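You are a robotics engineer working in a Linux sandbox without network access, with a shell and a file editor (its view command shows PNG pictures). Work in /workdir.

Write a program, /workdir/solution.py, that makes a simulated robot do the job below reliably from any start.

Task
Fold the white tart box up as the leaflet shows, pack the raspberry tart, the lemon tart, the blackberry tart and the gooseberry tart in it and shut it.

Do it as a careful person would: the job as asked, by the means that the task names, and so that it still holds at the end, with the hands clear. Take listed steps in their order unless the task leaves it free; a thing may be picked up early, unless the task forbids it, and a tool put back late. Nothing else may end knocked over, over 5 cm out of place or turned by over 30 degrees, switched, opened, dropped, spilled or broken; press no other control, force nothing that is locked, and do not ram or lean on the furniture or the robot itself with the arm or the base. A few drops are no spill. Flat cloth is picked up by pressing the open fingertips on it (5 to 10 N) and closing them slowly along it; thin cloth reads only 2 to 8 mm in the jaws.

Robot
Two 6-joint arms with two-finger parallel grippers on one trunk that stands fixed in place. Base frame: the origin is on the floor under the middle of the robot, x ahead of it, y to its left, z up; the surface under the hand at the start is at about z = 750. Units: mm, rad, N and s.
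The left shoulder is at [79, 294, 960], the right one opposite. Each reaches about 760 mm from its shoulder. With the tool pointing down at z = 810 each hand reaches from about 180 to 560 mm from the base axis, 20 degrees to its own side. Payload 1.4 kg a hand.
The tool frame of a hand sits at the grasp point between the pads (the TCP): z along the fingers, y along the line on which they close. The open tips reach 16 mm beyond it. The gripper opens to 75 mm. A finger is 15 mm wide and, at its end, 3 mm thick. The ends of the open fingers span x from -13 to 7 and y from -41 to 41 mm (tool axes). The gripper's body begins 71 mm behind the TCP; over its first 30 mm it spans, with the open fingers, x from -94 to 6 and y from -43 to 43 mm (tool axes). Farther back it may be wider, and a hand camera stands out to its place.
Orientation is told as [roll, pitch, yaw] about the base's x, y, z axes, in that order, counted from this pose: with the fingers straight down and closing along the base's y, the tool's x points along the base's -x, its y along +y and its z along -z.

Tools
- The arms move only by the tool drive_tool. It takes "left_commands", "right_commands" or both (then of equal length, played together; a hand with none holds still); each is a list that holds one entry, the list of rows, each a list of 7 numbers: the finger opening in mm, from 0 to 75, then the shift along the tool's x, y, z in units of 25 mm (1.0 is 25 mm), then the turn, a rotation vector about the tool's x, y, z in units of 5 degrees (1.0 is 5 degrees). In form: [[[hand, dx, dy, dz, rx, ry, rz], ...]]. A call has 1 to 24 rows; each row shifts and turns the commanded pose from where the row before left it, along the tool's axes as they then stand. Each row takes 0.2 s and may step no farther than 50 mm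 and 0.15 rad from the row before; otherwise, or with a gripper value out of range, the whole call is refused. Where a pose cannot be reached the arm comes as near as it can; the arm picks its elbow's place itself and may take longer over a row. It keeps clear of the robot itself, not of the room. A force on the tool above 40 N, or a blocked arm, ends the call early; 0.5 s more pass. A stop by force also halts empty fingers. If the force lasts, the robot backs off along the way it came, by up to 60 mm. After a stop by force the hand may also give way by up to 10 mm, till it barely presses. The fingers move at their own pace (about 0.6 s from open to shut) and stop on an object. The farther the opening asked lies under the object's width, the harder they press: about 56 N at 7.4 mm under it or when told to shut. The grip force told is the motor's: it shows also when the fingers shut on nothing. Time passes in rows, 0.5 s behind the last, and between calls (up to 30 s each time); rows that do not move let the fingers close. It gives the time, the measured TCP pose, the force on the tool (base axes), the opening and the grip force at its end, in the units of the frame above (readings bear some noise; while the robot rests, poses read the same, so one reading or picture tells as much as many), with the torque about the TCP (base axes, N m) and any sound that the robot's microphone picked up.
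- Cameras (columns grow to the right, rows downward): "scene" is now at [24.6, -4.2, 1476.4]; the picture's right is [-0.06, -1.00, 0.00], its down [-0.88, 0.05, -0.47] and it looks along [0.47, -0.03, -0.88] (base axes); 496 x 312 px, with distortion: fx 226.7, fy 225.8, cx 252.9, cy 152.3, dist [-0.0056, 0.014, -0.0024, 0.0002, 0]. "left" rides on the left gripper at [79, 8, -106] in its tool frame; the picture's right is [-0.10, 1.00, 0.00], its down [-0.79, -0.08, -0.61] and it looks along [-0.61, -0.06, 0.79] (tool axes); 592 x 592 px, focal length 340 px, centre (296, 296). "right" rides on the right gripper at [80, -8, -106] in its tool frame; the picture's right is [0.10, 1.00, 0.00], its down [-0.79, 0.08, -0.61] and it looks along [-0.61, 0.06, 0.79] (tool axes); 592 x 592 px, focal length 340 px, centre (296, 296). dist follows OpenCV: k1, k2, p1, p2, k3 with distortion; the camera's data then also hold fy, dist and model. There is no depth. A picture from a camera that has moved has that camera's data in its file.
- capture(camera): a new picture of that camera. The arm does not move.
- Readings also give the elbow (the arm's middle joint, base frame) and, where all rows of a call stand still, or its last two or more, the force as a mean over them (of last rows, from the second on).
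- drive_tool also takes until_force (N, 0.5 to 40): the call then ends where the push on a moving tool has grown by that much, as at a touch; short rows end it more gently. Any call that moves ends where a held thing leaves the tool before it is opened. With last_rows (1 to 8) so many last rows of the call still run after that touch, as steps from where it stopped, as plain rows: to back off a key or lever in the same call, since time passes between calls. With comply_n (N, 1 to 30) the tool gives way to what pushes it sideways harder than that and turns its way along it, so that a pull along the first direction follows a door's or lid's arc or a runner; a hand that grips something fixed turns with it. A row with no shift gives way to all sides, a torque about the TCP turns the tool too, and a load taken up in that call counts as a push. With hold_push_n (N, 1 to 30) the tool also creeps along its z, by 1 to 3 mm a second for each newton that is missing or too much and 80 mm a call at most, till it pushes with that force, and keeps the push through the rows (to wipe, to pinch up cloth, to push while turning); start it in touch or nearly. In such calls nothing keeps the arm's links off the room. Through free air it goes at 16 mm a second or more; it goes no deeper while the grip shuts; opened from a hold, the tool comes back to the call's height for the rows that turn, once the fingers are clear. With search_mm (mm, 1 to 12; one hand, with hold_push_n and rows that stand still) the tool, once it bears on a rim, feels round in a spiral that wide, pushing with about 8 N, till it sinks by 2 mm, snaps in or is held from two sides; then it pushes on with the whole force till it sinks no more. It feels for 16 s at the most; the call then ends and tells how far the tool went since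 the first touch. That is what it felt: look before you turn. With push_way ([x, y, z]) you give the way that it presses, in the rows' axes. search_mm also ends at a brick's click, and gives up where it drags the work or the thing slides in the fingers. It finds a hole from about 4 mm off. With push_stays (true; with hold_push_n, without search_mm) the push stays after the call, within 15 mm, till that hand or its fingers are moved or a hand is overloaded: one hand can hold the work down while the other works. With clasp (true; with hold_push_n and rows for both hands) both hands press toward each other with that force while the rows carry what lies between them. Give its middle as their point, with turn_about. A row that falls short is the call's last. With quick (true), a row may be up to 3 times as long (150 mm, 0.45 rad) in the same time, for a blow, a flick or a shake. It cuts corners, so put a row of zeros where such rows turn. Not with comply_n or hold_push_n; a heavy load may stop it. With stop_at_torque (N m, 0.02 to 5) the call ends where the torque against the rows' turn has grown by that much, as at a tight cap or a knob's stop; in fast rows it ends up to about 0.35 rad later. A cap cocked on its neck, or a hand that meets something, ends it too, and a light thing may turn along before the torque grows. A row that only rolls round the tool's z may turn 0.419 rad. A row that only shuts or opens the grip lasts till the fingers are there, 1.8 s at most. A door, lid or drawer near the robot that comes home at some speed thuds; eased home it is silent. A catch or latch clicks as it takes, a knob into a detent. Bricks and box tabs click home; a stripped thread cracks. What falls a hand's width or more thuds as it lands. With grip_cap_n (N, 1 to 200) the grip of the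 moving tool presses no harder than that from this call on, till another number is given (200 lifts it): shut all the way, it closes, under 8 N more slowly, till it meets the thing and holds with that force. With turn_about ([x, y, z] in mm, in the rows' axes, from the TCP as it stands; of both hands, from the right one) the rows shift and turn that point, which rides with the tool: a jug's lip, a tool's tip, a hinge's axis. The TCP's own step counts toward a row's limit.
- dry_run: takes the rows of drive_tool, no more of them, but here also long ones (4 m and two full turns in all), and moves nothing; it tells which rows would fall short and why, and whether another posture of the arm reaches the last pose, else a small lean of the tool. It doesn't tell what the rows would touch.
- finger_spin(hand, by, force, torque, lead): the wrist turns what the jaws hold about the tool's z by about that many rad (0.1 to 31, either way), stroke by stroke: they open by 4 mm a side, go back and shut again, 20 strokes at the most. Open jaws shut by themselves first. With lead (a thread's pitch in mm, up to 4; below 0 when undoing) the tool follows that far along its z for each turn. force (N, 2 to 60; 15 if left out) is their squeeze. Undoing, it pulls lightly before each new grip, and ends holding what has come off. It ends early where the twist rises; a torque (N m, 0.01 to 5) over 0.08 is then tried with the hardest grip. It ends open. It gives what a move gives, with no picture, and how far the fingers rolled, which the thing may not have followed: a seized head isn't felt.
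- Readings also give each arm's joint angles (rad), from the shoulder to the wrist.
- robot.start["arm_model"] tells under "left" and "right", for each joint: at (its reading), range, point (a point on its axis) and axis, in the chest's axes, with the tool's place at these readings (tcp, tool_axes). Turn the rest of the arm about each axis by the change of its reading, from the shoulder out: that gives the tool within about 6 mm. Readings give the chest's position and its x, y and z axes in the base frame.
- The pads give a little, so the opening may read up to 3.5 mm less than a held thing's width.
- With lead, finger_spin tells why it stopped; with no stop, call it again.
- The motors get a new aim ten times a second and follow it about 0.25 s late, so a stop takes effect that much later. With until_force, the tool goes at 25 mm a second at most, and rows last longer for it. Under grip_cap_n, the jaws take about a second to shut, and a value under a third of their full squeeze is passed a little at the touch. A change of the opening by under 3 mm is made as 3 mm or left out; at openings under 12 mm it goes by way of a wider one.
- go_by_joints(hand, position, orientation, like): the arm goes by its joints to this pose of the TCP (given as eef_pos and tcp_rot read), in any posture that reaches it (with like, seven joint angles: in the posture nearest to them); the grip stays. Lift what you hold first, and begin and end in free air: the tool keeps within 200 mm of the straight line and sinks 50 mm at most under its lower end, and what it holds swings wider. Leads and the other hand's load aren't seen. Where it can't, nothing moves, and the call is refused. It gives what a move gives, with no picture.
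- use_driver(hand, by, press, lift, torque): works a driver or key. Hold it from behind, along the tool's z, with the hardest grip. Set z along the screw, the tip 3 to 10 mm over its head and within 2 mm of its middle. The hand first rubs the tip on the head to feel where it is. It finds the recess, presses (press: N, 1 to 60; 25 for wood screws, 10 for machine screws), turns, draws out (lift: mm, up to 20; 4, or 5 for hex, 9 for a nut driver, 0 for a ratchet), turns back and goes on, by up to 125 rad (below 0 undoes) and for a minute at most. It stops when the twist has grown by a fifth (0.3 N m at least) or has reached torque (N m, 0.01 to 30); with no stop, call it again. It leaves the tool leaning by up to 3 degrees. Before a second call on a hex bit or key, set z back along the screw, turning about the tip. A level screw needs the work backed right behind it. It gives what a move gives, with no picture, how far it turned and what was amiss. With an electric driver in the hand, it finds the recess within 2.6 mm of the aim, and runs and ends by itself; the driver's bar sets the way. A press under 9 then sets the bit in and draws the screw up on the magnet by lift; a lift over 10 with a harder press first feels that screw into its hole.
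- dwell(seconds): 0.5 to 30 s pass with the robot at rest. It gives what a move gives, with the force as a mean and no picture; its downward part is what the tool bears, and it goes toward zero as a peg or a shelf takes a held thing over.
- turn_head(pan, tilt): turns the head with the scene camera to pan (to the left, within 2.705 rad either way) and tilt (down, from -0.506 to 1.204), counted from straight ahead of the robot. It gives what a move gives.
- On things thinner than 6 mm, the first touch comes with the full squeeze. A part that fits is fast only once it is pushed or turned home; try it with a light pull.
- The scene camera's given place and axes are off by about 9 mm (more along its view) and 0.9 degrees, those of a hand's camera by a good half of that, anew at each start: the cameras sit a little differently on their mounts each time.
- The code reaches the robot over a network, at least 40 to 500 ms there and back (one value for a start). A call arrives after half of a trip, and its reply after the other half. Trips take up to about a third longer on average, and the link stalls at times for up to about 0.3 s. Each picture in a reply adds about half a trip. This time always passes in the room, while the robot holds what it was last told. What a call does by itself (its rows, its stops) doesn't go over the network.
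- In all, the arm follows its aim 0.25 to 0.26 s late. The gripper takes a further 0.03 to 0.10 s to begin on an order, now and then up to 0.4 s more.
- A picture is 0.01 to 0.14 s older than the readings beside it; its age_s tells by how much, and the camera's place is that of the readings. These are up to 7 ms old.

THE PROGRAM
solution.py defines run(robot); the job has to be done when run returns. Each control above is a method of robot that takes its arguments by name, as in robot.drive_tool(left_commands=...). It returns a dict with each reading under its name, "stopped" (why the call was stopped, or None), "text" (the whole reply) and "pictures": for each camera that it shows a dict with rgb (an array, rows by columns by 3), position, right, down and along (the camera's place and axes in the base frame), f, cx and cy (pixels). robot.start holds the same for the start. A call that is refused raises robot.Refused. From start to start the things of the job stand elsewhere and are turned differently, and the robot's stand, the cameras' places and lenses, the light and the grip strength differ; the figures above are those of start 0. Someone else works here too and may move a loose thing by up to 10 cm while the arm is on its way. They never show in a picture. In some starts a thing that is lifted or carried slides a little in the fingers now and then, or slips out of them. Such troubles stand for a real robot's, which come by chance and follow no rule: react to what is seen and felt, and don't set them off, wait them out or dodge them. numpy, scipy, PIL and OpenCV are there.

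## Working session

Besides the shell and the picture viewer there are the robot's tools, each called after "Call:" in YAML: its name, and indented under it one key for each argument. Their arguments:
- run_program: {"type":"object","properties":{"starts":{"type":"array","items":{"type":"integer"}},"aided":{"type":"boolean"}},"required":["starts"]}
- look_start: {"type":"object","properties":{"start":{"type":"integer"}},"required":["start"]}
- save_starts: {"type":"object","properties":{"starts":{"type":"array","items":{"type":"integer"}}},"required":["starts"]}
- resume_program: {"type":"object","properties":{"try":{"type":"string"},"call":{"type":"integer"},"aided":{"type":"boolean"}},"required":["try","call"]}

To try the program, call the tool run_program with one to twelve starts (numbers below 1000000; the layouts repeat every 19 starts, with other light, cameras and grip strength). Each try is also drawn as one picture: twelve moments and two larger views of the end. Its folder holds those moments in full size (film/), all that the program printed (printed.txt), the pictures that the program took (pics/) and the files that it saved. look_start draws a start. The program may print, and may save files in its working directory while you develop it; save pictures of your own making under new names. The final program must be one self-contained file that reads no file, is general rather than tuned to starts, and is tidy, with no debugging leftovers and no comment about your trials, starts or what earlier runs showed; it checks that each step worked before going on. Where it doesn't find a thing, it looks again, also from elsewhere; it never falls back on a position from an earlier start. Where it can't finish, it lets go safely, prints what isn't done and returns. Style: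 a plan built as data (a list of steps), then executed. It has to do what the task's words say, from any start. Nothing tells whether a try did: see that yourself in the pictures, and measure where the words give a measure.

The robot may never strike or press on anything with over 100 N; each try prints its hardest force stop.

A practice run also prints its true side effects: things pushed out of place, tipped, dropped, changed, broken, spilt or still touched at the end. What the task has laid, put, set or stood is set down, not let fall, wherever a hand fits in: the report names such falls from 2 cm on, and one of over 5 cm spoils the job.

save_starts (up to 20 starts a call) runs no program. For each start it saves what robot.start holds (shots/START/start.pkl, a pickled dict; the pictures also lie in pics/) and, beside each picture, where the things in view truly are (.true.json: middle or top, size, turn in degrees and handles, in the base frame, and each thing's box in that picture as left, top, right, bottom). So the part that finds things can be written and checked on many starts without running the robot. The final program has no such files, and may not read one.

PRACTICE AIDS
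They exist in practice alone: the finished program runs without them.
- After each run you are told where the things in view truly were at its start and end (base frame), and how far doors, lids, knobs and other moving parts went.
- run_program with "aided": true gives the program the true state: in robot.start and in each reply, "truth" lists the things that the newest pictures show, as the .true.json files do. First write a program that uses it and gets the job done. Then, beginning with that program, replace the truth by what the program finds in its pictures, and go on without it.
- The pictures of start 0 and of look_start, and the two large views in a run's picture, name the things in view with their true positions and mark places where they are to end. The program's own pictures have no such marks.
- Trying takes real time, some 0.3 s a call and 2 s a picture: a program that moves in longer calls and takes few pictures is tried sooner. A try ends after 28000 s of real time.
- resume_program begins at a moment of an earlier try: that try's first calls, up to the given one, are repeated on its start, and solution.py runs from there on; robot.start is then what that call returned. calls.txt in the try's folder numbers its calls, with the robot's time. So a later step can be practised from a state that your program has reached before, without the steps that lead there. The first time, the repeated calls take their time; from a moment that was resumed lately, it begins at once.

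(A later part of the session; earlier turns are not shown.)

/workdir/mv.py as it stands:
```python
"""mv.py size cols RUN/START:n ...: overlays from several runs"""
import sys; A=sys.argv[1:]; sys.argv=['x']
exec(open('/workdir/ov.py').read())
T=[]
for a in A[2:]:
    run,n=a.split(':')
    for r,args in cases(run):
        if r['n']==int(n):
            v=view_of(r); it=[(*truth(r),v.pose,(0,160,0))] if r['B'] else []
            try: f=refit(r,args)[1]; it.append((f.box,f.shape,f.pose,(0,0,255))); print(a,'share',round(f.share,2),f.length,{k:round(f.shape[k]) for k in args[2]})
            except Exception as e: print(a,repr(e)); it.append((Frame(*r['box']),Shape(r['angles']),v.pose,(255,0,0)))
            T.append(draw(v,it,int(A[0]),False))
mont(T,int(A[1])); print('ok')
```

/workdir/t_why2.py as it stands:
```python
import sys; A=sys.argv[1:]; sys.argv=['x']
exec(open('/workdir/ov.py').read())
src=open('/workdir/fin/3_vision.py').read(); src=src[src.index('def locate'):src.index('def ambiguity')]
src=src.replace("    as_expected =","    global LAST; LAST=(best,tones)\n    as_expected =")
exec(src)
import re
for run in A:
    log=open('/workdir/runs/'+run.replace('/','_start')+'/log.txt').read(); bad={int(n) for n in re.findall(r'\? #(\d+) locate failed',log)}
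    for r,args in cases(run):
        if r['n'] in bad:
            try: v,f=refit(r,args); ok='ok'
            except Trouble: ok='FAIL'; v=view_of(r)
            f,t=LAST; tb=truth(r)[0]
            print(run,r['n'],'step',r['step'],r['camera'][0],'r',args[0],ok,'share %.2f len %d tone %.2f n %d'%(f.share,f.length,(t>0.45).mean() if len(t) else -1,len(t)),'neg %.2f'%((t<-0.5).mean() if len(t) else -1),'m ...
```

```bash
cd /workdir; cat F; sed -n '/^== 16/,$p' runs/130_start111/log.txt | ./F | head -120
```

```text
#!/bin/bash
cut -c1-${W:-170} | sed -E "s/ (${H:-FBe|FFe|NBe|NFe|IW|WT|FW|FS|NS})-?[0-9]+\b//g"
== 16 pack the raspberry tart #390 t1182 B[396,-135,6] BW32 FL64 FWg99 LID-2 NW96
 #391 r g[-199,-244,180] e[2,1,-1] w74.9 G0 F[1,0,-3] B[396,-135,6] BW32 FL64 FWg99 LID-2 NW96
= #392 scene r140 share0.88 len1316 moved[-3,-1,1] err[-4,1,3] cam[0,0,0]
* find_tarts r[-11,-4] l[-8,-2] b[-13,-2] g[-11,-1] sheet[456,115,14] 
 #393 r g[-80,-46,242] e[1,2,-1] w74.9 G0 F[-4,-2,-3] B[396,-135,6] BW32 FL64 FWg99 LID-2 NW96
= #394 hand r45 share0.95 len1040 moved[3,3,-1] err[-1,5,1] cam[0,0,3]
* best_route left comfort4 cost6 z[23,-41,-88] x[-44,76,-47] at[35,-38,11] 
 #395 r g[-198,-246,180] e[1,3,-1] w74.9 G0 F[4,-2,1] B[396,-135,6] BW32 FL64 FWg99 LID-2 NW96
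 #396 l g[123,279,93] e[0,2,1] w74.9 G0 F[-5,2,-1] B[396,-135,6] BW32 FL64 FWg99 LID-2 NW96
* spot_tarts r[121,294]/[126,290,13] l[41,284]/[41,280,13] b[130,214]/[137,206,13] g[49,205]/[52,195,13] 
 #398 l g[123,293,61] e[0,1,-1] w74.9 G0 F[-1,1,2] B[396,-135,6] BW32 FL64 FWg99 LID-2 NW96
* spot_tarts r[122,293]/[126,290,13] l[42,284]/[41,280,13] b[135,209]/[137,206,13] g[51,203]/[52,195,13] 
 #400 l g[124,292,35] e[0,1,0] w74.9 G0 F[-1,1,2] B[396,-135,6] BW32 FL64 FWg99 LID-2 NW96
 #401 l g[124,292,11] e[0,0,0] w74.9 G0 F[1,0,3] B[396,-135,6] BW32 FL64 FWg99 LID-2 NW96
 #402 l g[124,292,11] e[1,-1,-1] w66.1 G0 F[-2,0,2] B[396,-135,6] BW32 FL64 FWg99 LID-2 NW96
 #403 l g[124,292,11] e[1,-1,-1] w47.2 G2 F[-3,1,3] B[396,-135,6] BW32 FL64 FWg99 LID-2 NW96
 #404 dwell B[396,-135,6] BW32 FL64 FWg99 LID-2 NW96
 #405 dwell B[396,-135,6] BW32 FL64 FWg99 LID-2 NW96
 #406 dwell B[396,-135,6] BW32 FL64 FWg99 LID-2 NW96
 #407 l g[124,292,45] e[1,-1,-1] w47.2 G1 F[0,0,-3] B[396,-135,6] BW32 FL64 FWg99 LID-2 NW96
 #409 l g[35,-38,78] e[1,1,0] w47.2 G2 F[-5,11,-1] B[396,-135,6] BW32 FL64 FWg99 LID-2 NW96
? #410 locate failed r15 B[396,-135,6] BW32 FL64 FWg99 LID-2 NW96
* choose left comfort30 cost-18 z[24,-40,-88] x[-46,75,-47] at[43,-8,133] 
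 #411 l g[43,-8,133] e[0,1,-2] w47.2 G1 F[0,-1,-2] B[396,-135,6] BW32 FL64 FWg99 LID-2 NW96
? #412 locate failed r110 B[396,-135,6] BW32 FL64 FWg99 LID-2 NW96
 #413 dwell B[396,-135,6] BW32 FL64 FWg99 LID-2 NW96
 #414 dwell B[396,-135,6] BW32 FL64 FWg99 LID-2 NW96
 #415 dwell B[396,-135,6] BW32 FL64 FWg99 LID-2 NW96
 #417 l g[124,292,45] e[0,1,-2] w47.2 G2 F[5,-3,-2] B[396,-135,6] BW32 FL64 FWg99 LID-2 NW96
 #418 l g[124,292,41] e[0,0,-1] w47.2 G2 F[1,-1,1] B[396,-135,6] BW32 FL64 FWg99 LID-2 NW96
 #419 l g[124,292,19] e[-1,0,-1] w47.2 G2 F[-1,0,2] B[396,-135,6] BW32 FL64 FWg99 LID-2 NW96
 #420 l g[124,292,11] e[1,0,-1] w47.2 G1 F[-5,1,1] B[396,-135,6] BW32 FL64 FWg99 LID-2 NW96
 #421 l g[124,292,11] e[2,-1,0] w62.3 G0 F[0,0,0] B[396,-135,6] BW32 FL64 FWg99 LID-2 NW96
 #422 l g[124,292,93] e[0,-1,-2] w62.3 G0 F[1,0,-3] B[396,-135,6] BW32 FL64 FWg99 LID-2 NW96
!! pack the raspberry tart: the box is not where it should be
 #423 l g[124,291,92] e[0,0,0] w74.9 G0 F[-5,1,0] B[396,-135,6] BW32 FL64 FWg99 LID-2 NW96
 #424 l g[109,306,156] e[2,-1,-2] w74.9 G0 F[0,-1,-2] B[396,-135,6] BW32 FL64 FWg99 LID-2 NW96
 #425 l g[-96,547,180] e[1,-1,-1] w74.9 G0 F[4,0,0] B[396,-135,6] BW32 FL64 FWg99 LID-2 NW96
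= #426 scene r140 share0.87 len1312 moved[-2,-3,1] err[-3,1,3] cam[0,0,0]
 #427 r g[-72,-124,213] e[1,3,1] w74.9 G0 F[-4,-1,-2] B[396,-135,6] BW32 FL64 FWg99 LID-2 NW96
= #428 hand r20 share0.95 len1052 moved[-1,9,-2] err[-4,11,1] cam[0,-1,4]
 #429 r g[-193,-255,180] e[2,3,-1] w74.9 G0 F[4,-2,1] B[396,-135,6] BW32 FL64 FWg99 LID-2 NW96
= #430 scene r140 share0.89 len1316 moved[1,-8,1] err[-4,3,2] cam[0,0,1]
* find_tarts r[-12,-4] l[-9,-2] b[-13,-2] g[-11,-1] sheet[456,115,14] 
 #431 r g[-80,-46,242] e[2,4,0] w74.9 G0 F[-5,-2,-3] B[396,-135,6] BW32 FL64 FWg99 LID-2 NW96
= #432 hand r45 share0.95 len1064 moved[3,1,-1] err[-1,4,1] cam[0,0,2]
* best_route left comfort4 cost8 z[42,-42,-81] x[-57,57,-59] at[36,-38,12] 
 #433 r g[-198,-246,180] e[0,4,-1] w74.9 G0 F[3,-1,2] B[396,-135,6] BW32 FL64 FWg99 LID-2 NW96
 #434 l g[125,280,94] e[-3,1,1] w74.9 G0 F[-5,1,1] B[396,-135,6] BW32 FL64 FWg99 LID-2 NW96
* spot_tarts r[119,297]/[128,291,13] l[40,285]/[42,280,13] b[126,217]/[137,206,13] g[47,205]/[52,195,13] 
 #436 l g[122,294,62] e[-1,-1,-1] w74.9 G0 F[0,0,3] B[396,-135,6] BW32 FL64 FWg99 LID-2 NW96
* spot_tarts r[122,296]/[128,291,13] l[40,287]/[42,280,13] b[134,212]/[137,206,13] g[50,205]/[52,195,13] 
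 #438 l g[125,294,36] e[-1,-1,0] w74.9 G0 F[0,-1,3] B[396,-135,6] BW32 FL64 FWg99 LID-2 NW96
 #439 l g[125,294,12] e[-1,0,0] w74.9 G0 F[0,-1,2] B[396,-135,6] BW32 FL64 FWg99 LID-2 NW96
 #440 l g[125,294,12] e[-1,0,0] w68.9 G0 F[1,0,3] B[396,-135,6] BW32 FL64 FWg99 LID-2 NW96
!#441 stopped in row 4 (left hand): the held thing left the tool; the commanded pose is now the measured one
 #443 l g[125,294,12] e[0,0,0] w46.5 G2 F[-2,1,-1] B[396,-135,6] BW32 FL64 FWg99 LID-2 NW96
 #444 dwell B[396,-135,6] BW32 FL64 FWg99 LID-2 NW96
 #445 dwell B[396,-135,6] BW32 FL64 FWg99 LID-2 NW96
 #446 dwell B[396,-135,6] BW32 FL64 FWg99 LID-2 NW96
 #447 l g[125,294,46] e[1,1,-1] w46.5 G2 F[0,0,-4] B[396,-135,6] BW32 FL64 FWg99 LID-2 NW96
 #449 l g[36,-38,79] e[-1,1,1] w46.5 G2 F[-4,9,-1] B[396,-135,6] BW32 FL64 FWg99 LID-2 NW96
? #450 locate failed r15 B[396,-135,6] BW32 FL64 FWg99 LID-2 NW96
* choose left comfort50 cost-18 z[42,-42,-81] x[-57,57,-59] at[36,-38,134] 
 #451 l g[36,-38,134] e[0,1,-2] w46.5 G1 F[2,0,-3] B[396,-135,6] BW32 FL64 FWg99 LID-2 NW96
? #452 locate failed r110 B[396,-135,6] BW32 FL64 FWg99 LID-2 NW96
 #453 dwell B[396,-135,6] BW32 FL64 FWg99 LID-2 NW96
 #454 dwell B[396,-135,6] BW32 FL64 FWg99 LID-2 NW96
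 #455 dwell B[396,-135,6] BW32 FL64 FWg99 LID-2 NW96
 #457 l g[125,294,46] e[-1,2,-2] w46.5 G2 F[5,-2,-3] B[396,-135,6] BW32 FL64 FWg99 LID-2 NW96
 #458 l g[125,294,42] e[-3,1,0] w46.5 G2 F[-1,0,2] B[396,-135,6] BW32 FL64 FWg99 LID-2 NW96
 #459 l g[125,294,20] e[-3,1,0] w46.5 G2 F[0,0,4] B[396,-135,6] BW32 FL64 FWg99 LID-2 NW96
 #460 l g[125,294,12] e[-3,0,0] w46.5 G2 F[0,0,3] B[396,-135,6] BW32 FL64 FWg99 LID-2 NW96
 #461 l g[125,294,12] e[-2,0,-1] w62.6 G0 F[-2,1,3] B[396,-135,6] BW32 FL64 FWg99 LID-2 NW96
 #462 l g[125,294,94] e[0,-1,0] w62.6 G0 F[0,1,-3] B[396,-135,6] BW32 FL64 FWg99 LID-2 NW96
!! pack the raspberry tart: the box is not where it should be
 #463 l g[124,293,93] e[0,0,0] w74.9 G0 F[-2,0,-2] B[396,-135,6] BW32 FL64 FWg99 LID-2 NW96
 #464 l g[106,312,155] e[1,-2,2] w74.9 G0 F[3,-1,-1] B[396,-135,6] BW32 FL64 FWg99 LID-2 NW96
 #465 l g[-97,548,180] e[1,-1,-1] w74.9 G0 F[4,1,2] B[396,-135,6] BW32 FL64 FWg99 LID-2 NW96
= #466 scene r140 share0.86 len1304 moved[-2,-1,1] err[-3,2,2] cam[0,0,1]
 #467 r g[-80,-46,242] e[0,1,0] w74.9 G0 F[-4,-2,-2] B[396,-135,6] BW32 FL64 FWg99 LID-2 NW96
= #468 hand r20 share0.96 len1024 moved[3,2,-1] err[0,5,1] cam[0,0,2]
 #469 r g[-199,-246,180] e[-1,0,1] w74.9 G0 F[3,-1,2] B[396,-135,6] BW32 FL64 FWg99 LID-2 NW96
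= #470 scene r140 share0.89 len1356 moved[-3,-3,1] err[-3,2,2] cam[0,0,1]
* find_tarts r[-12,-4] l[-9,-2] b[-13,-2] g[-11,-1] sheet[456,115,14] 
 #471 r g[-80,-46,242] e[1,0,-1] w74.9 G0 F[-4,-1,-3] B[396,-135,6] BW32 FL64 FWg99 LID-2 NW96
= #472 hand r45 share0.98 len1108 moved[4,3,-1] err[0,5,1] cam[0,0,2]
* best_route left comfort4 cost9 z[42,-42,-81] x[-57,57,-59] at[36,-38,12] 
 #473 r g[-199,-247,180] e[-1,0,1] w74.9 G0 F[3,-1,1] B[396,-135,6] BW32 FL64 FWg99 LID-2 NW96
 #474 l g[117,280,94] e[0,1,3] w74.9 G0 F[-7,2,0] B[396,-135,6] BW32 FL64 FWg99 LID-2 NW96
* spot_tarts r[126,297]/[126,292,13] l[43,285]/[42,280,13] b[137,218]/[137,206,13] g[52,201]/[52,195,13] 
 #476 l g[124,294,62] e[-1,0,0] w74.9 G0 F[-2,0,2] B[396,-135,6] BW32 FL64 FWg99 LID-2 NW96
* spot_tarts r[130,300]/[126,292,13] l[48,288]/[42,280,13] b[138,216]/[137,206,13] g[56,207]/[52,195,13] 
 #478 l g[128,297,36] e[-2,0,-1] w74.9 G0 F[-6,2,1] B[396,-135,6] BW32 FL64 FWg99 LID-2 NW96
 #479 l g[128,297,12] e[0,0,2] w74.9 G0 F[-1,-1,2] B[396,-135,6] BW32 FL64 FWg99 LID-2 NW96
 #480 l g[128,297,12] e[2,0,0] w66.5 G0 F[-7,2,1] B[396,-135,6] BW32 FL64 FWg99 LID-2 NW96
 #481 l g[128,297,12] e[3,-1,0] w46.5 G2 F[-6,1,0] B[396,-135,6] BW32 FL64 FWg99 LID-2 NW96
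 #482 dwell B[396,-135,6] BW32 FL64 FWg99 LID-2 NW96
 #483 dwell B[396,-135,6] BW32 FL64 FWg99 LID-2 NW96
 #484 dwell B[396,-135,6] BW32 FL64 FWg99 LID-2 NW96
 #485 l g[128,297,46] e[1,-1,-1] w46.5 G1 F[0,0,-4] B[396,-135,6] BW32 FL64 FWg99 LID-2 NW96
 #487 l g[36,-38,79] e[-1,1,-1] w46.5 G1 F[0,1,0] B[396,-135,6] BW32 FL64 FWg99 LID-2 NW96
? #488 locate failed r15 B[396,-135,6] BW32 FL64 FWg99 LID-2 NW96
* choose left comfort79 cost-18 z[36,-46,-81] x[-50,64,-59] at[45,-8,134] 
 #489 l g[45,-8,134] e[-1,0,-3] w46.5 G2 F[3,-5,-2] B[396,-135,6] BW32 FL64 FWg99 LID-2 NW96
? #490 locate failed r110 B[396,-135,6] BW32 FL64 FWg99 LID-2 NW96
 #491 dwell B[396,-135,6] BW32 FL64 FWg99 LID-2 NW96
 #492 dwell B[396,-135,6] BW32 FL64 FWg99 LID-2 NW96
 #493 dwell B[396,-135,6] BW32 FL64 FWg99 LID-2 NW96
 #495 l g[128,297,46] e[2,0,1] w46.5 G2 F[-7,2,0] B[396,-135,6] BW32 FL64 FWg99 LID-2 NW96
 #496 l g[128,297,42] e[-1,1,-1] w46.5 G2 F[-4,0,0] B[396,-135,6] BW32 FL64 FWg99 LID-2 NW96
 #497 l g[128,297,20] e[-1,2,0] w46.5 G1 F[-1,-1,3] B[396,-135,6] BW32 FL64 FWg99 LID-2 NW96
 #498 l g[128,297,12] e[0,1,1] w46.5 G2 F[-1,0,2] B[396,-135,6] BW32 FL64 FWg99 LID-2 NW96
 #499 l g[128,297,12] e[-1,1,-1] w61.6 G0 F[0,0,0] B[396,-135,6] BW32 FL64 FWg99 LID-2 NW96
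 #500 l g[128,297,94] e[-1,1,-2] w61.6 G0 F[1,-1,-2] B[396,-135,6] BW32 FL64 FWg99 LID-2 NW96
!! pack the raspberry tart: the box is not where it should be
 #501 l g[127,299,92] e[0,0,0] w74.5 G0 F[2,0,0] B[396,-135,6] BW32 FL64 FWg99 LID-2 NW96
 #502 l g[141,322,153] e[44,-8,-2] w74.5 G0 F[-9,1,-2] B[396,-135,6] BW32 FL64 FWg99 LID-2 NW96
 #503 l g[-99,547,180] e[-2,-1,2] w74.5 G0 F[4,-1,1] B[396,-135,6] BW32 FL64 FWg99 LID-2 NW96
= #504 scene r140 share0.87 len1316 moved[-4,-3,1] err[-3,1,3] cam[0,0,1] BW=26/32
```

```bash
cd /workdir; grep -n "^def \|^class \|^    def " fin/8_steps.py fin/6_rig.py fin/7_holds.py fin/9_plan.py | head -200; wc -l fin/*
```

```text
fin/8_steps.py:4:def find_tarts(rig, view):
fin/8_steps.py:9:    def tarts_round(middle):
fin/8_steps.py:23:def find_things(rig):
fin/8_steps.py:36:def viewpoints(rig, hand):
fin/8_steps.py:52:def see_blank(view, box, shape):
fin/8_steps.py:65:def calibrate(rig):
fin/8_steps.py:99:class Pinch:
fin/8_steps.py:102:    def __init__(self, grip):
fin/8_steps.py:108:    def pose(self, inside, roll, width, height=0, press=0):
fin/8_steps.py:114:    def span(self, inside, angle, overlap, length=None):
fin/8_steps.py:120:    def biting(self, angle, overlap, width=None, out=0):
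fin/8_steps.py:128:def pinch_options(rig, sides):
fin/8_steps.py:141:def nick(rig, hand, pinch, angle):
fin/8_steps.py:170:def bite(rig, hand, pinch, angle):
fin/8_steps.py:183:def raise_side(rig, sides):
fin/8_steps.py:202:def fold_side(rig, side):
fin/8_steps.py:216:def stand_sides(rig, count):
fin/8_steps.py:229:def ear_options(rig, ear):
fin/8_steps.py:238:def fold_ears(rig, ears):
fin/8_steps.py:274:def tipping(first, wall, top):
fin/8_steps.py:285:def tip_box(rig, wall, top, side_angle, rest, hint):
fin/8_steps.py:306:def on_inner_wall(wall, top, inner, depth):
fin/8_steps.py:312:def hemming(slope):
fin/8_steps.py:320:def softening(wall, inset):
fin/8_steps.py:336:def closing():
fin/8_steps.py:338:    def pose(y, z, slope, width, force):
fin/8_steps.py:350:def seat_tabs(rig):
fin/8_steps.py:371:def pin_for_hem(rig):
fin/8_steps.py:383:def bend_wall_top(rig):
fin/8_steps.py:398:def hem(rig):
fin/8_steps.py:426:def raise_back_wall(rig):
fin/8_steps.py:430:def fold_flap(rig, name, top, hint):
fin/8_steps.py:454:def bend_wing(rig, name):
fin/8_steps.py:462:def laying_flat(shape, pinch):
fin/8_steps.py:469:def pressing(pinch, angle, press=12):
fin/8_steps.py:478:def rocking_options(rig, grip):
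fin/8_steps.py:489:def press_wing(rig, name):
fin/8_steps.py:541:def at_tart(middle, yaw, lean, width):
fin/8_steps.py:547:def tart_options(rig, middle, others, width):
fin/8_steps.py:560:def pick_options(rig, name):
fin/8_steps.py:576:def place_options(rig, name, picks):
fin/8_steps.py:589:def route(pick, place, width=TART_JAWS):
fin/8_steps.py:596:def best_route(rig, name):
fin/8_steps.py:615:def spot_tarts(rig, hand, near):
fin/8_steps.py:623:def follow_tart(rig, hand, name):
fin/8_steps.py:635:def holds_tart(rig, hand):
fin/8_steps.py:644:def make_ready(rig):
fin/8_steps.py:655:def pack(rig, name):
fin/8_steps.py:684:def carry_tart(rig, hand, name, pick, place):
fin/8_steps.py:709:def set_down(rig, hand, pose):
fin/8_steps.py:721:def check_tarts(rig):
fin/8_steps.py:738:def slanted(slope, sideways, yaw):
fin/8_steps.py:743:def lid_options(rig):
fin/8_steps.py:768:def stop_options(rig, hand, spot, slopes, way_in, lids):
fin/8_steps.py:781:def tuck_options(rig):
fin/8_steps.py:805:def lid_demands(rig):
fin/8_steps.py:811:def with_lid(shape, *angles):
fin/8_steps.py:815:def see_lid(rig):
fin/8_steps.py:817:    def doubt_lid():
fin/8_steps.py:821:    def merit(fit):
fin/8_steps.py:846:def lower_lid(rig):
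fin/8_steps.py:891:def raise_lid(rig, poses):
fin/8_steps.py:900:def press_lid(rig):
fin/8_steps.py:916:def is_tucked(shape):
fin/8_steps.py:920:def mend_lid(rig):
fin/8_steps.py:932:def shut_lid(rig):
fin/6_rig.py:14:def fill(start, path, speed, spin):
fin/6_rig.py:27:def joint_path(postures):
fin/6_rig.py:28:    def count(a, b):
fin/6_rig.py:34:class Rig:
fin/6_rig.py:37:    def __init__(self, robot):
fin/6_rig.py:44:    def all_tarts(self):
fin/6_rig.py:48:    def for_arm(self, hand, pose):
fin/6_rig.py:52:    def in_box(self, hand, pose):
fin/6_rig.py:55:    def goal(self, hand):
fin/6_rig.py:58:    def width(self, hand):
fin/6_rig.py:61:    def joints(self, hand):
fin/6_rig.py:67:    def where(self, hand):
fin/6_rig.py:71:    def miss(self, hand):
fin/6_rig.py:75:    def lag(self, hand):
fin/6_rig.py:78:    def call(self, control, **arguments):
fin/6_rig.py:85:    def pause(self, seconds):
fin/6_rig.py:88:    def go(self, hand, *path, speed=35.0, spin=6.5, rest=0, cap=None):
fin/6_rig.py:112:    def stay(self, hand):
fin/6_rig.py:119:    def restore(self, hand, before):
fin/6_rig.py:126:    def settle(self, hand, axes=(1, 1, 0), within=1.5):
fin/6_rig.py:135:    def gap(self, balls):
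fin/6_rig.py:141:    def clearance(self, hand, postures, width):
fin/6_rig.py:150:    def detour(self, hand, way, width):
fin/6_rig.py:161:    def travel(self, hand, pose, least=0.15):
fin/6_rig.py:192:    def is_parked(self, hand):
fin/6_rig.py:195:    def park(self, *hands):
fin/6_rig.py:200:    def comfort(self, places, options, margin=15):
fin/6_rig.py:220:    def arm_balls(self, option, place=None):
fin/6_rig.py:227:    def worth(self, places, options, margin=15):
fin/6_rig.py:234:    def view(self, camera):
fin/6_rig.py:252:    def sight(self, hand, reach=25, swing=6, unsure=None):
fin/6_rig.py:260:    def glance(self, hand, reach=15, swing=4):
fin/6_rig.py:269:    def expect_box(self, hand):
fin/6_rig.py:276:    def vantages(self, hand, unsure):
fin/6_rig.py:297:    def inspect(self, unsure, reach=45, swing=12):
fin/6_rig.py:308:    def survey(self, unsure=None, reach=140, swing=35):
fin/6_rig.py:320:    def sort_things(self):
fin/6_rig.py:324:def before_robot(points):
fin/7_holds.py:8:class Grip:
fin/7_holds.py:11:    def __init__(self, name, along, depth, lean, flip):
fin/7_holds.py:18:    def on(self, shape, width=0, press=0):
fin/7_holds.py:21:    def around(self, shape, held, width):
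fin/7_holds.py:28:def grips(name, alongs, leans, depth=GRIP_DEPTH):
fin/7_holds.py:32:def blend(first, last, share):
fin/7_holds.py:36:def lid_laid_flat(shape):
fin/7_holds.py:40:def grip_options(shape, candidates, stages, width, cost=0.0):
fin/7_holds.py:55:def choose(rig, options, places=None):
fin/7_holds.py:61:def take(rig, option):
fin/7_holds.py:78:def leave(rig, hand, pose, width=40):
fin/7_holds.py:85:def lead(rig, hand, grip, first, last, step, press=0):
fin/7_holds.py:91:def between(first, last, share):
fin/7_holds.py:95:def carry(rig, hand, place):
fin/7_holds.py:104:def free_space(rig, places, ground):
fin/7_holds.py:112:def best_place(rig, demands, hint, pull=0.02, ground=ON_TABLE):
fin/7_holds.py:122:    def worth(place):
fin/7_holds.py:126:    def scraping(place):
fin/7_holds.py:141:def side_options(rig, sides, leans=range(-40, 41, 20)):
fin/7_holds.py:151:def let_side_go(rig, hand, grip):
fin/7_holds.py:162:def bring(rig, place):
fin/7_holds.py:181:def arrange(rig, demands, hint, pull=0.02, ground=ON_TABLE):
fin/7_holds.py:185:def take_side_to(rig, options, hint, pull=0.02):
fin/7_holds.py:200:def beside(rig, options, busy, part=slice(None), place=None):
fin/7_holds.py:207:def pin(rig, option, force):
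fin/7_holds.py:217:def unpin(rig, hand, lift=45):
fin/9_plan.py:29:def let_go(rig):
fin/9_plan.py:41:def recover(rig, step):
fin/9_plan.py:56:def carry_out(rig, step):
fin/9_plan.py:71:def run(robot):
   244 fin/1_chain.py
   137 fin/2_card.py
   348 fin/3_vision.py
   154 fin/4_room.py
   126 fin/5_arm.py
   326 fin/6_rig.py
   220 fin/7_holds.py
   944 fin/8_steps.py
    81 fin/9_plan.py
  2580 total
```

```bash
cd /workdir; sed -n 538,736p fin/8_steps.py; sed -n 230,326p fin/6_rig.py
```

```text
OVER_WALL, SHUTTING_PLACE = 67, (410, -130, 0)


def at_tart(middle, yaw, lean, width):
    """The fingers on both sides of a tart's rim."""
    rotation = attitude(yaw, lean)
    return Pose(np.r_[middle[:2], RIM] + rotation @ [3, 0, 10], rotation, width)


def tart_options(rig, middle, others, width):
    """Ways to stand round a tart, clear of the card and of the other tarts; the details are the leans."""
    choices = list(product(range(0, 360, 15), TART_LEANS))
    poses = [at_tart(middle, yaw, lean, width) for yaw, lean in choices]
    balls = np.array([pose.balls() for pose in poses])
    gaps = np.minimum(rig.shape.gap(balls + [0, 0, 5, 0]), rig.shape.gap(balls + [0, 0, 25, 0]))
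    for other in others:
        beside_it = np.maximum(np.linalg.norm(balls[..., :2] - other[:2], axis=-1) - TART_RADIUS, 0)
        gaps = np.minimum(gaps, (np.hypot(beside_it, np.maximum(balls[..., 2] - RIM - 2, 0)) - balls[..., 3]).min(-1))
    return [Option(hand, max(0, 9 - gap) + lean / 10, [pose.but(shift=OVER_WALL * EZ), pose], lean)
            for (_, lean), pose, gap in zip(choices, poses, gaps) for hand in HANDS if gap > -1]


def pick_options(rig, name):
    """Ways to take a tart where it is, each with all that speaks against it."""
    tarts = {other: rig.box.local(middle) for other, middle in rig.all_tarts().items()}
    middle = tarts.pop(name)
    options = tart_options(rig, middle, tarts.values(), 74) or tart_options(rig, middle, tarts.values(), 62)
    if not options:
        raise Trouble(f"there is no room round the {name} tart")
    outward = middle - rig.box.local(rig.sheet.origin)
    outward /= np.linalg.norm(outward[:2])
    high = rig.comfort([rig.box], [option._replace(poses=option.poses[:1]) for option in options], 5)[0]
    comfort = np.minimum(high, rig.comfort([rig.box], options, -30)[0])
    return [option._replace(cost=option.cost + AT_EASE - min(room, AT_EASE)
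                            + 6 * abs(np.prod(outward @ option.poses[1].rotation @ [[0, 1], [1, 0], [0, 0]])))
            for option, room in zip(options, comfort)]


def place_options(rig, name, picks):
    """Ways to set a tart in its place, each burdened with the best way to take it with that hand and lean."""
    others = [rig.packed.get(other, np.r_[SLOTS[other], RIM]) for other in SLOTS
              if other in rig.packed or list(SLOTS).index(other) < list(SLOTS).index(name)]
    shifts = plan_grid((0, 0), 8, 2, RIM).reshape(-1, 3)
    spots = shifts + np.r_[SLOTS[name], 0]
    crowding = sum(np.maximum(0, 66 - np.linalg.norm(spots - other, axis=1)) ** 2 for other in others)
    spot = spots[(crowding + 0.4 * (shifts ** 2).sum(1)).argmin()]
    burden = {(option.hand, option.detail): option.cost for option in sorted(picks, key=lambda option: -option.cost)}
    return [option._replace(cost=option.cost + burden[option.hand, option.detail])
            for option in tart_options(rig, spot, others, 62) if burden.get((option.hand, option.detail), np.inf) < 30]


def route(pick, place, width=TART_JAWS):
    """The way of a tart: low over the table, and just over the wall near the box."""
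    poses = [pick.toward(place, share) for share in np.linspace(0, 1, 12)]
    return [pose.but(width=width, shift=EZ * np.interp(np.abs(pose.tip[:2]).max(), (140, 180), (OVER_WALL, 34)))
            for pose in poses]


def best_route(rig, name):
    picks = pick_options(rig, name)
    places = place_options(rig, name, picks)
    if not places:
        raise Trouble(f"the {name} tart is out of reach")
    options = []
    for i in np.argsort(-rig.worth([rig.box], places)[0])[:12]:
        place = places[i]
        alike = sorted((pick for pick in picks if (pick.hand, pick.detail) == (place.hand, place.detail)),
                       key=lambda pick: pick.cost)[:8]
        for pick in alike:
            way = route(pick.poses[1], place.poses[1])
            turning = np.linalg.norm(rotvec(way[0].rotation.T @ way[-1].rotation))
            gap = rig.shape.gap(np.array([pose.but(width=55).balls() for pose in way])).min()
            options.append(Option(place.hand, place.cost + pick.cost - alike[0].cost + turning + 2 * max(0, 12 - gap),
                                  way + place.poses[1:], (pick.poses[1], place.poses[1])))
    return options[rig.worth([rig.box], options, -20)[0].argmax()]


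def spot_tarts(rig, hand, near):
    """The tarts that a hand's camera sees about this point, in the box frame as that hand has it."""
    view, offset = rig.view(hand), rig.arms[hand].offset
    discs = [disc._replace(middle=disc.middle + offset)
             for disc in find_discs(view, rig.box.world(near) - offset, 130, TABLE + RIM - offset[2], 0.35)]
    return {name: rig.box.local(middle) for name, middle in name_tarts(discs, rig.all_tarts()).items()}


def follow_tart(rig, hand, name):
    """Looks at a tart from above; says how far it is from where it was thought to be."""
    middle = rig.box.local(rig.tarts[name])
    seen = spot_tarts(rig, hand, middle).get(name)
    if seen is None:
        raise Trouble(f"the {name} tart is not where it should be")
    rig.tarts[name] = rig.box.world(seen)
    if np.abs(seen[:2] - SLOTS[name]).max() < 16:
        rig.packed[name] = seen
    return (seen - middle) * [1, 1, 0]


def holds_tart(rig, hand):
    """Whether the jaws press on something of a tart's width. So light a grip is read more than once."""
    forces = []
    for _ in range(3):
        rig.pause(0.5)
        forces.append(rig.reply[hand + "_gripper_force"])
    return rig.width(hand) < 55 and np.mean(forces) > 0.55


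def make_ready(rig):
    """Slides the box to where the tarts can be set in and, if one place serves for both, the lid be shut."""
    find_tarts(rig, rig.survey())
    demands = [place_options(rig, name, pick_options(rig, name)) for name in FILLINGS if name not in rig.packed]
    demands = [options for options in demands if options]
    place = best_place(rig, demands + lid_demands(rig), SHUTTING_PLACE, 0.03, BASE)
    if min(rig.worth([place], options).max() for options in demands) < 5:
        place = best_place(rig, demands, SHUTTING_PLACE, 0.02, BASE)
    bring(rig, place)


def pack(rig, name):
    """Takes a tart gently by its rim and sets it in its place in the box."""
    rig.tarts[name] = rig.all_tarts()[name]
    rig.packed.pop(name, None)
    find_tarts(rig, rig.survey())
    rig.inspect({})
    hand, _, _, (pick, place) = best_route(rig, name)
    rig.park(OTHER[hand])
    rig.travel(hand, pick.but(shift=(OVER_WALL + 15) * EZ))
    for height, most in ((50, 25), (24, 12)):
        shift = follow_tart(rig, hand, name)
        if name in rig.packed:
            return
        if np.linalg.norm(shift) > most:
            raise Trouble(f"the {name} tart has moved")
        pick = pick.but(shift=shift)
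        rig.go(hand, pick.but(shift=height * EZ), speed=10, rest=1)
    rig.settle(hand, within=3)
    rig.go(hand, pick, speed=6, rest=1)
    rig.go(hand, pick.but(width=pick.width - 6), rest=1, cap=TART_GRIP)
    rig.go(hand, pick.but(width=TART_JAWS - rig.attempt // 2), rest=14)
    if not holds_tart(rig, hand):
        raise Trouble(f"the {name} tart is not in the jaws")
    carry_tart(rig, hand, name, pick, place)
    follow_tart(rig, hand, name)
    if name not in rig.packed:
        raise Trouble(f"the {name} tart is not in its place")


def carry_tart(rig, hand, name, pick, place):
    """Takes the tart in the jaws to the box; if that goes wrong while it is still held, it is put back."""
    arm, way, box = rig.arms[hand], route(pick, place, rig.goal(hand).width), rig.box
    arm.holding = True
    try:
        rig.go(hand, way[0], speed=7)
        rig.go(hand, *way, speed=16, spin=5, rest=1)
        if not rig.glance(hand):
            lookout = choose(rig, [Option(hand, -rise / 3, [pose.but(shift=rise * EZ)])
                                   for pose in way[:-4:-1] for rise in (20, 55)]).poses[0]
            rig.go(hand, lookout, speed=12, rest=1)
            rig.sight(hand, 110, 25)
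            rig.go(hand, lookout, way[-1], speed=12)
        set_down(rig, hand, place)
    except Trouble:
        if arm.holding and holds_tart(rig, hand):
            way = [pose.seen_from(rig.box, box) for pose in way]
            reached = np.argmin([np.linalg.norm(pose.tip - rig.goal(hand).tip) for pose in way])
            rig.go(hand, *way[reached::-1], speed=16, spin=5)
            set_down(rig, hand, pick.seen_from(rig.box, box))
        raise
    finally:
        rig.tarts[name] = rig.box.world(np.r_[rig.goal(hand).tip[:2], RIM])


def set_down(rig, hand, pose):
    """Lowers the tart in the jaws to this pose, lets it go and rises."""
    held = pose.but(width=rig.goal(hand).width)
    rig.go(hand, held.but(shift=(rig.goal(hand).tip[2] - pose.tip[2]) * EZ), held.but(shift=30 * EZ), speed=8, rest=1)
    rig.settle(hand, within=4)
    rig.go(hand, held.but(shift=8 * EZ), speed=6)
    rig.arms[hand].holding = False
    rig.go(hand, held, speed=3, rest=2)
    rig.go(hand, pose.but(width=62), rest=8)
    rig.go(hand, pose.but(width=62, shift=(OVER_WALL + 15) * EZ), speed=10, rest=1, cap=200)


def check_tarts(rig):
    """Looks into the box once more; a tart that is not seen in its place is seen to."""
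    rig.inspect({})
    lookouts = [Option(hand, lean / 10, [at_tart(np.zeros(2), yaw, lean, 75).but(shift=130 * EZ)])
                for hand, yaw, lean in product(HANDS, range(0, 360, 30), TART_LEANS)]
    hand, _, (pose,), _ = choose(rig, [option for option in lookouts if rig.shape.gap(option.poses[0].balls()) > 25])
    rig.park(OTHER[hand])
    rig.travel(hand, pose)
    seen = spot_tarts(rig, hand, np.zeros(3))
    for name in FILLINGS:
        if name not in seen or np.abs(seen[name][:2] - SLOTS[name]).max() > 20:
            pack(rig, name)


# ---------------------------------------------------------------- the lid

                 for option in options]
        costs = np.array([option.cost for option in options]) + 2 * np.array(whims)
        return np.minimum(self.comfort(places, options, margin), AT_EASE) - costs

    def view(self, camera):
        """A new picture, with its camera where the calibration has it and the arms masked."""
        self.call("capture", camera=camera)
        view = View(self.reply["pictures"][camera])
        if camera in HANDS:
            arm, q, width = self.arms[camera], self.joints(camera), self.width(camera)
            position, rotation = arm.true_pose(q)
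            view.pose = arm.camera_on(position, rotation, arm.errors)
            view.hide(np.r_[arm.balls(q, width)[:22] + [0, 0, 0, 1.5], [np.r_[position, 0.8 * width * arm.holding]]])
            view.hidden[450:] = True
            self.last_views[camera] = copy(view)
        elif self.eye:
            view.pose, view.spread = self.eye, np.repeat([0.004, 1.5], 3)
        for hand in set(HANDS) - {camera}:
            view.hide(self.arms[hand].cover(self.joints(hand), self.width(hand)))
        view.grade(self.room.is_wood if self.room else before_robot, self.tints.get(camera))
        return view

    def sight(self, hand, reach=25, swing=6, unsure=None):
        """Finds the box, and the unsure creases' angles, in a hand's picture; corrects the hand by it."""
        view, arm = self.view(hand), self.arms[hand]
        fit = locate(view, self.box, self.shape, reach, swing, unsure or {})
        tip = WORLD.world(arm.pose_at(self.joints(hand), 0).tip)
        arm.offset = fit.pose[0] + fit.pose[1] @ view.pose[1].T @ (tip - view.pose[0]) - tip
        self.box, self.shape = fit.box, fit.shape.but(self.locked)

    def glance(self, hand, reach=15, swing=4):
        """A sighting from nearby, where too little may show to trust its angles; gives the shape seen, if any."""
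        known = self.shape
        with suppress(Trouble):
            self.sight(hand, reach, swing)
            seen, self.shape = self.shape, known
            return seen
        return None

    def expect_box(self, hand):
        """The glance before a hand goes in. Only after two failed attempts does it go in without seeing the box."""
        seen = self.glance(hand, 25, 6)
        if not seen and self.attempt < 2:
            raise Trouble("the box is not where it should be")
        return self.shape.but({hinge: seen[hinge] for hinge in HINGES if seen})

    def vantages(self, hand, unsure):
        """Poses from which this hand's camera can measure the unsure creases, each with the doubt that it leaves."""
        target = np.mean([self.shape.point(name, PANELS[name].hinge) for name in unsure] + [np.zeros(3)], 0)
        options, arm, rated = [], self.arms[hand], []
        distances = (310, 400, 470) if self.other_shapes else (310, 400)
        for yaw, (lean, slant), far in product(range(0, 360, 30), ((-10, 40), (5, 22), (10, 35), (30, 20)), distances):
            rotation = attitude(yaw, lean)
            tip = target - rotation @ (far * np.array([-sin(slant), 0, cos(slant)]) + CAMERA)
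            options.append(Option(hand, 0, [Pose(tip, rotation, 75)]))
        for option, comfort in zip(options, self.comfort([self.box], options)[0]):
            if comfort > 8 and self.gap(self.arm_balls(option))[0] > SAFE_GAP + 8:
                view, pose = copy(self.last_views[hand]), option.poses[0].seen_from(WORLD, self.box)
                view.pose = arm.camera_on(WORLD.world(pose.tip) - pose.rotation @ TIP, pose.rotation, arm.errors)
                view.back(self.room.is_wood)
                view.dark = view.hidden
                doubts, length = Fit(view, self.box, self.shape, [30, 30, 8], dict.fromkeys(unsure, 10.0)).foresee()
                cost = doubts[2:].sum() + doubts[:2].sum() / 4 + 1500 / (length + 1)
                rated.append(Option(hand, cost + np.linalg.norm(pose.tip - arm.goal.tip) / 400, option.poses, view))
        return [option._replace(cost=option.cost + ambiguity(option.detail, self.box, self.shape, unsure))
                for option in sorted(rated, key=lambda option: option.cost)[:12]]

    def inspect(self, unsure, reach=45, swing=12):
        """Measures the box's place and creases from a good viewpoint; tries another if that shows too little."""
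        options = sorted((option for hand in HANDS for option in self.vantages(hand, unsure)),
                         key=lambda option: option.cost)
        for hand, _, (pose,), _ in options[:1] + options[3:4]:
            self.park(OTHER[hand])
            with suppress(Trouble):
                self.travel(hand, pose)
                return self.sight(hand, reach, swing, unsure)
        self.survey(unsure)

    def survey(self, unsure=None, reach=140, swing=35):
        """Finds the box and maps the table with the head's camera, with both hands out of the way."""
        self.park(*HANDS)
        view = self.view("scene")
        fit = locate(view, self.box, self.shape, reach, swing, unsure or {})
        self.box, self.room = fit.box, Room(view, fit.box, fit.shape)
        self.shape = self.shape.but({name: fit.shape[name] for name in unsure or ()})
        if self.sheet is not None:
            self.sheet = self.room.find_sheet(view, self.sheet)
            self.sort_things()
        return view

    def sort_things(self):
        self.room.sort_things(self.sheet, [middle for name, middle in self.tarts.items() if name not in self.packed])


def before_robot(points):
    """A part of the room that is likely to be table."""
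    return (np.abs(points[..., 0] - 440) < 120) & (np.abs(points[..., 1] + 180) < 280)
```

```bash
cd /workdir; python3 t_why2.py 130/111 2>&1 | tail -30; python3 mv.py 480 3 130/111:410 130/111:412 130/111:450 130/111:452 130/111:488 130/111:490 && echo OK
```

```text
130/111 410 step 16 l r 15 FAIL share 0.51 len 192 tone 0.39 n 135468 neg 0.00 moved [11. -7. -3.] w [-0.2800000011920929, -0.07999999821186066] [-0.23999999463558197, -0.019999999552965164]
130/111 412 step 16 l r 110 FAIL share 0.69 len 336 tone 0.70 n 92178 neg 0.00 moved [  5. -41.  -1.] w [-0.2800000011920929, -0.10000000149011612] [-0.23999999463558197, -0.019999999552965164]
130/111 450 step 16 l r 15 FAIL share 0.00 len 0 tone 0.36 n 144622 neg 0.00 moved [0. 0. 0.] w [-0.2800000011920929, -0.05000000074505806] [-0.23999999463558197, -0.019999999552965164]
130/111 452 step 16 l r 110 FAIL share 0.68 len 184 tone 0.53 n 113485 neg 0.00 moved [-14.  23.  -0.] w [-0.2800000011920929, -0.0] [-0.23999999463558197, -0.019999999552965164]
130/111 488 step 16 l r 15 FAIL share 0.00 len 0 tone 0.34 n 150952 neg 0.00 moved [0. 0. 0.] w [-0.27000001072883606, -0.05000000074505806] [-0.23999999463558197, -0.019999999552965164]
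130/111 490 step 16 l r 110 FAIL share 0.67 len 188 tone 0.60 n 81265 neg 0.00 moved [-76.  49.  11.] w [-0.2800000011920929, -0.029999999329447746] [-0.23999999463558197, -0.019999999552965164]
130/111 528 step 16 l r 15 FAIL share 0.34 len 100 tone 0.33 n 137912 neg 0.00 moved [-2. -7.  1.] w [-0.25, -0.009999999776482582] [-0.23999999463558197, -0.019999999552965164]
130/111 566 step 16 l r 15 FAIL share 0.39 len 96 tone 0.34 n 140698 neg 0.00 moved [-4. -2.  3.] w [-0.25999999046325684, -0.029999999329447746] [-0.23999999463558197, -0.019999999552965164]
130/111 568 step 16 l r 110 FAIL share 0.42 len 156 tone 0.63 n 44078 neg 0.00 moved [  35. -101.   -9.] w [-0.23999999463558197, -0.019999999552965164] [-0.23999999463558197, -0.019999999552965164]
130/111:410 Trouble('the box is not where it should be')
130/111:412 Trouble('the box is not where it should be')
130/111:450 Trouble('the box is not where it should be')
130/111:452 Trouble('the box is not where it should be')
130/111:488 Trouble('the box is not where it should be')
130/111:490 Trouble('the box is not where it should be')
ok
OK
```

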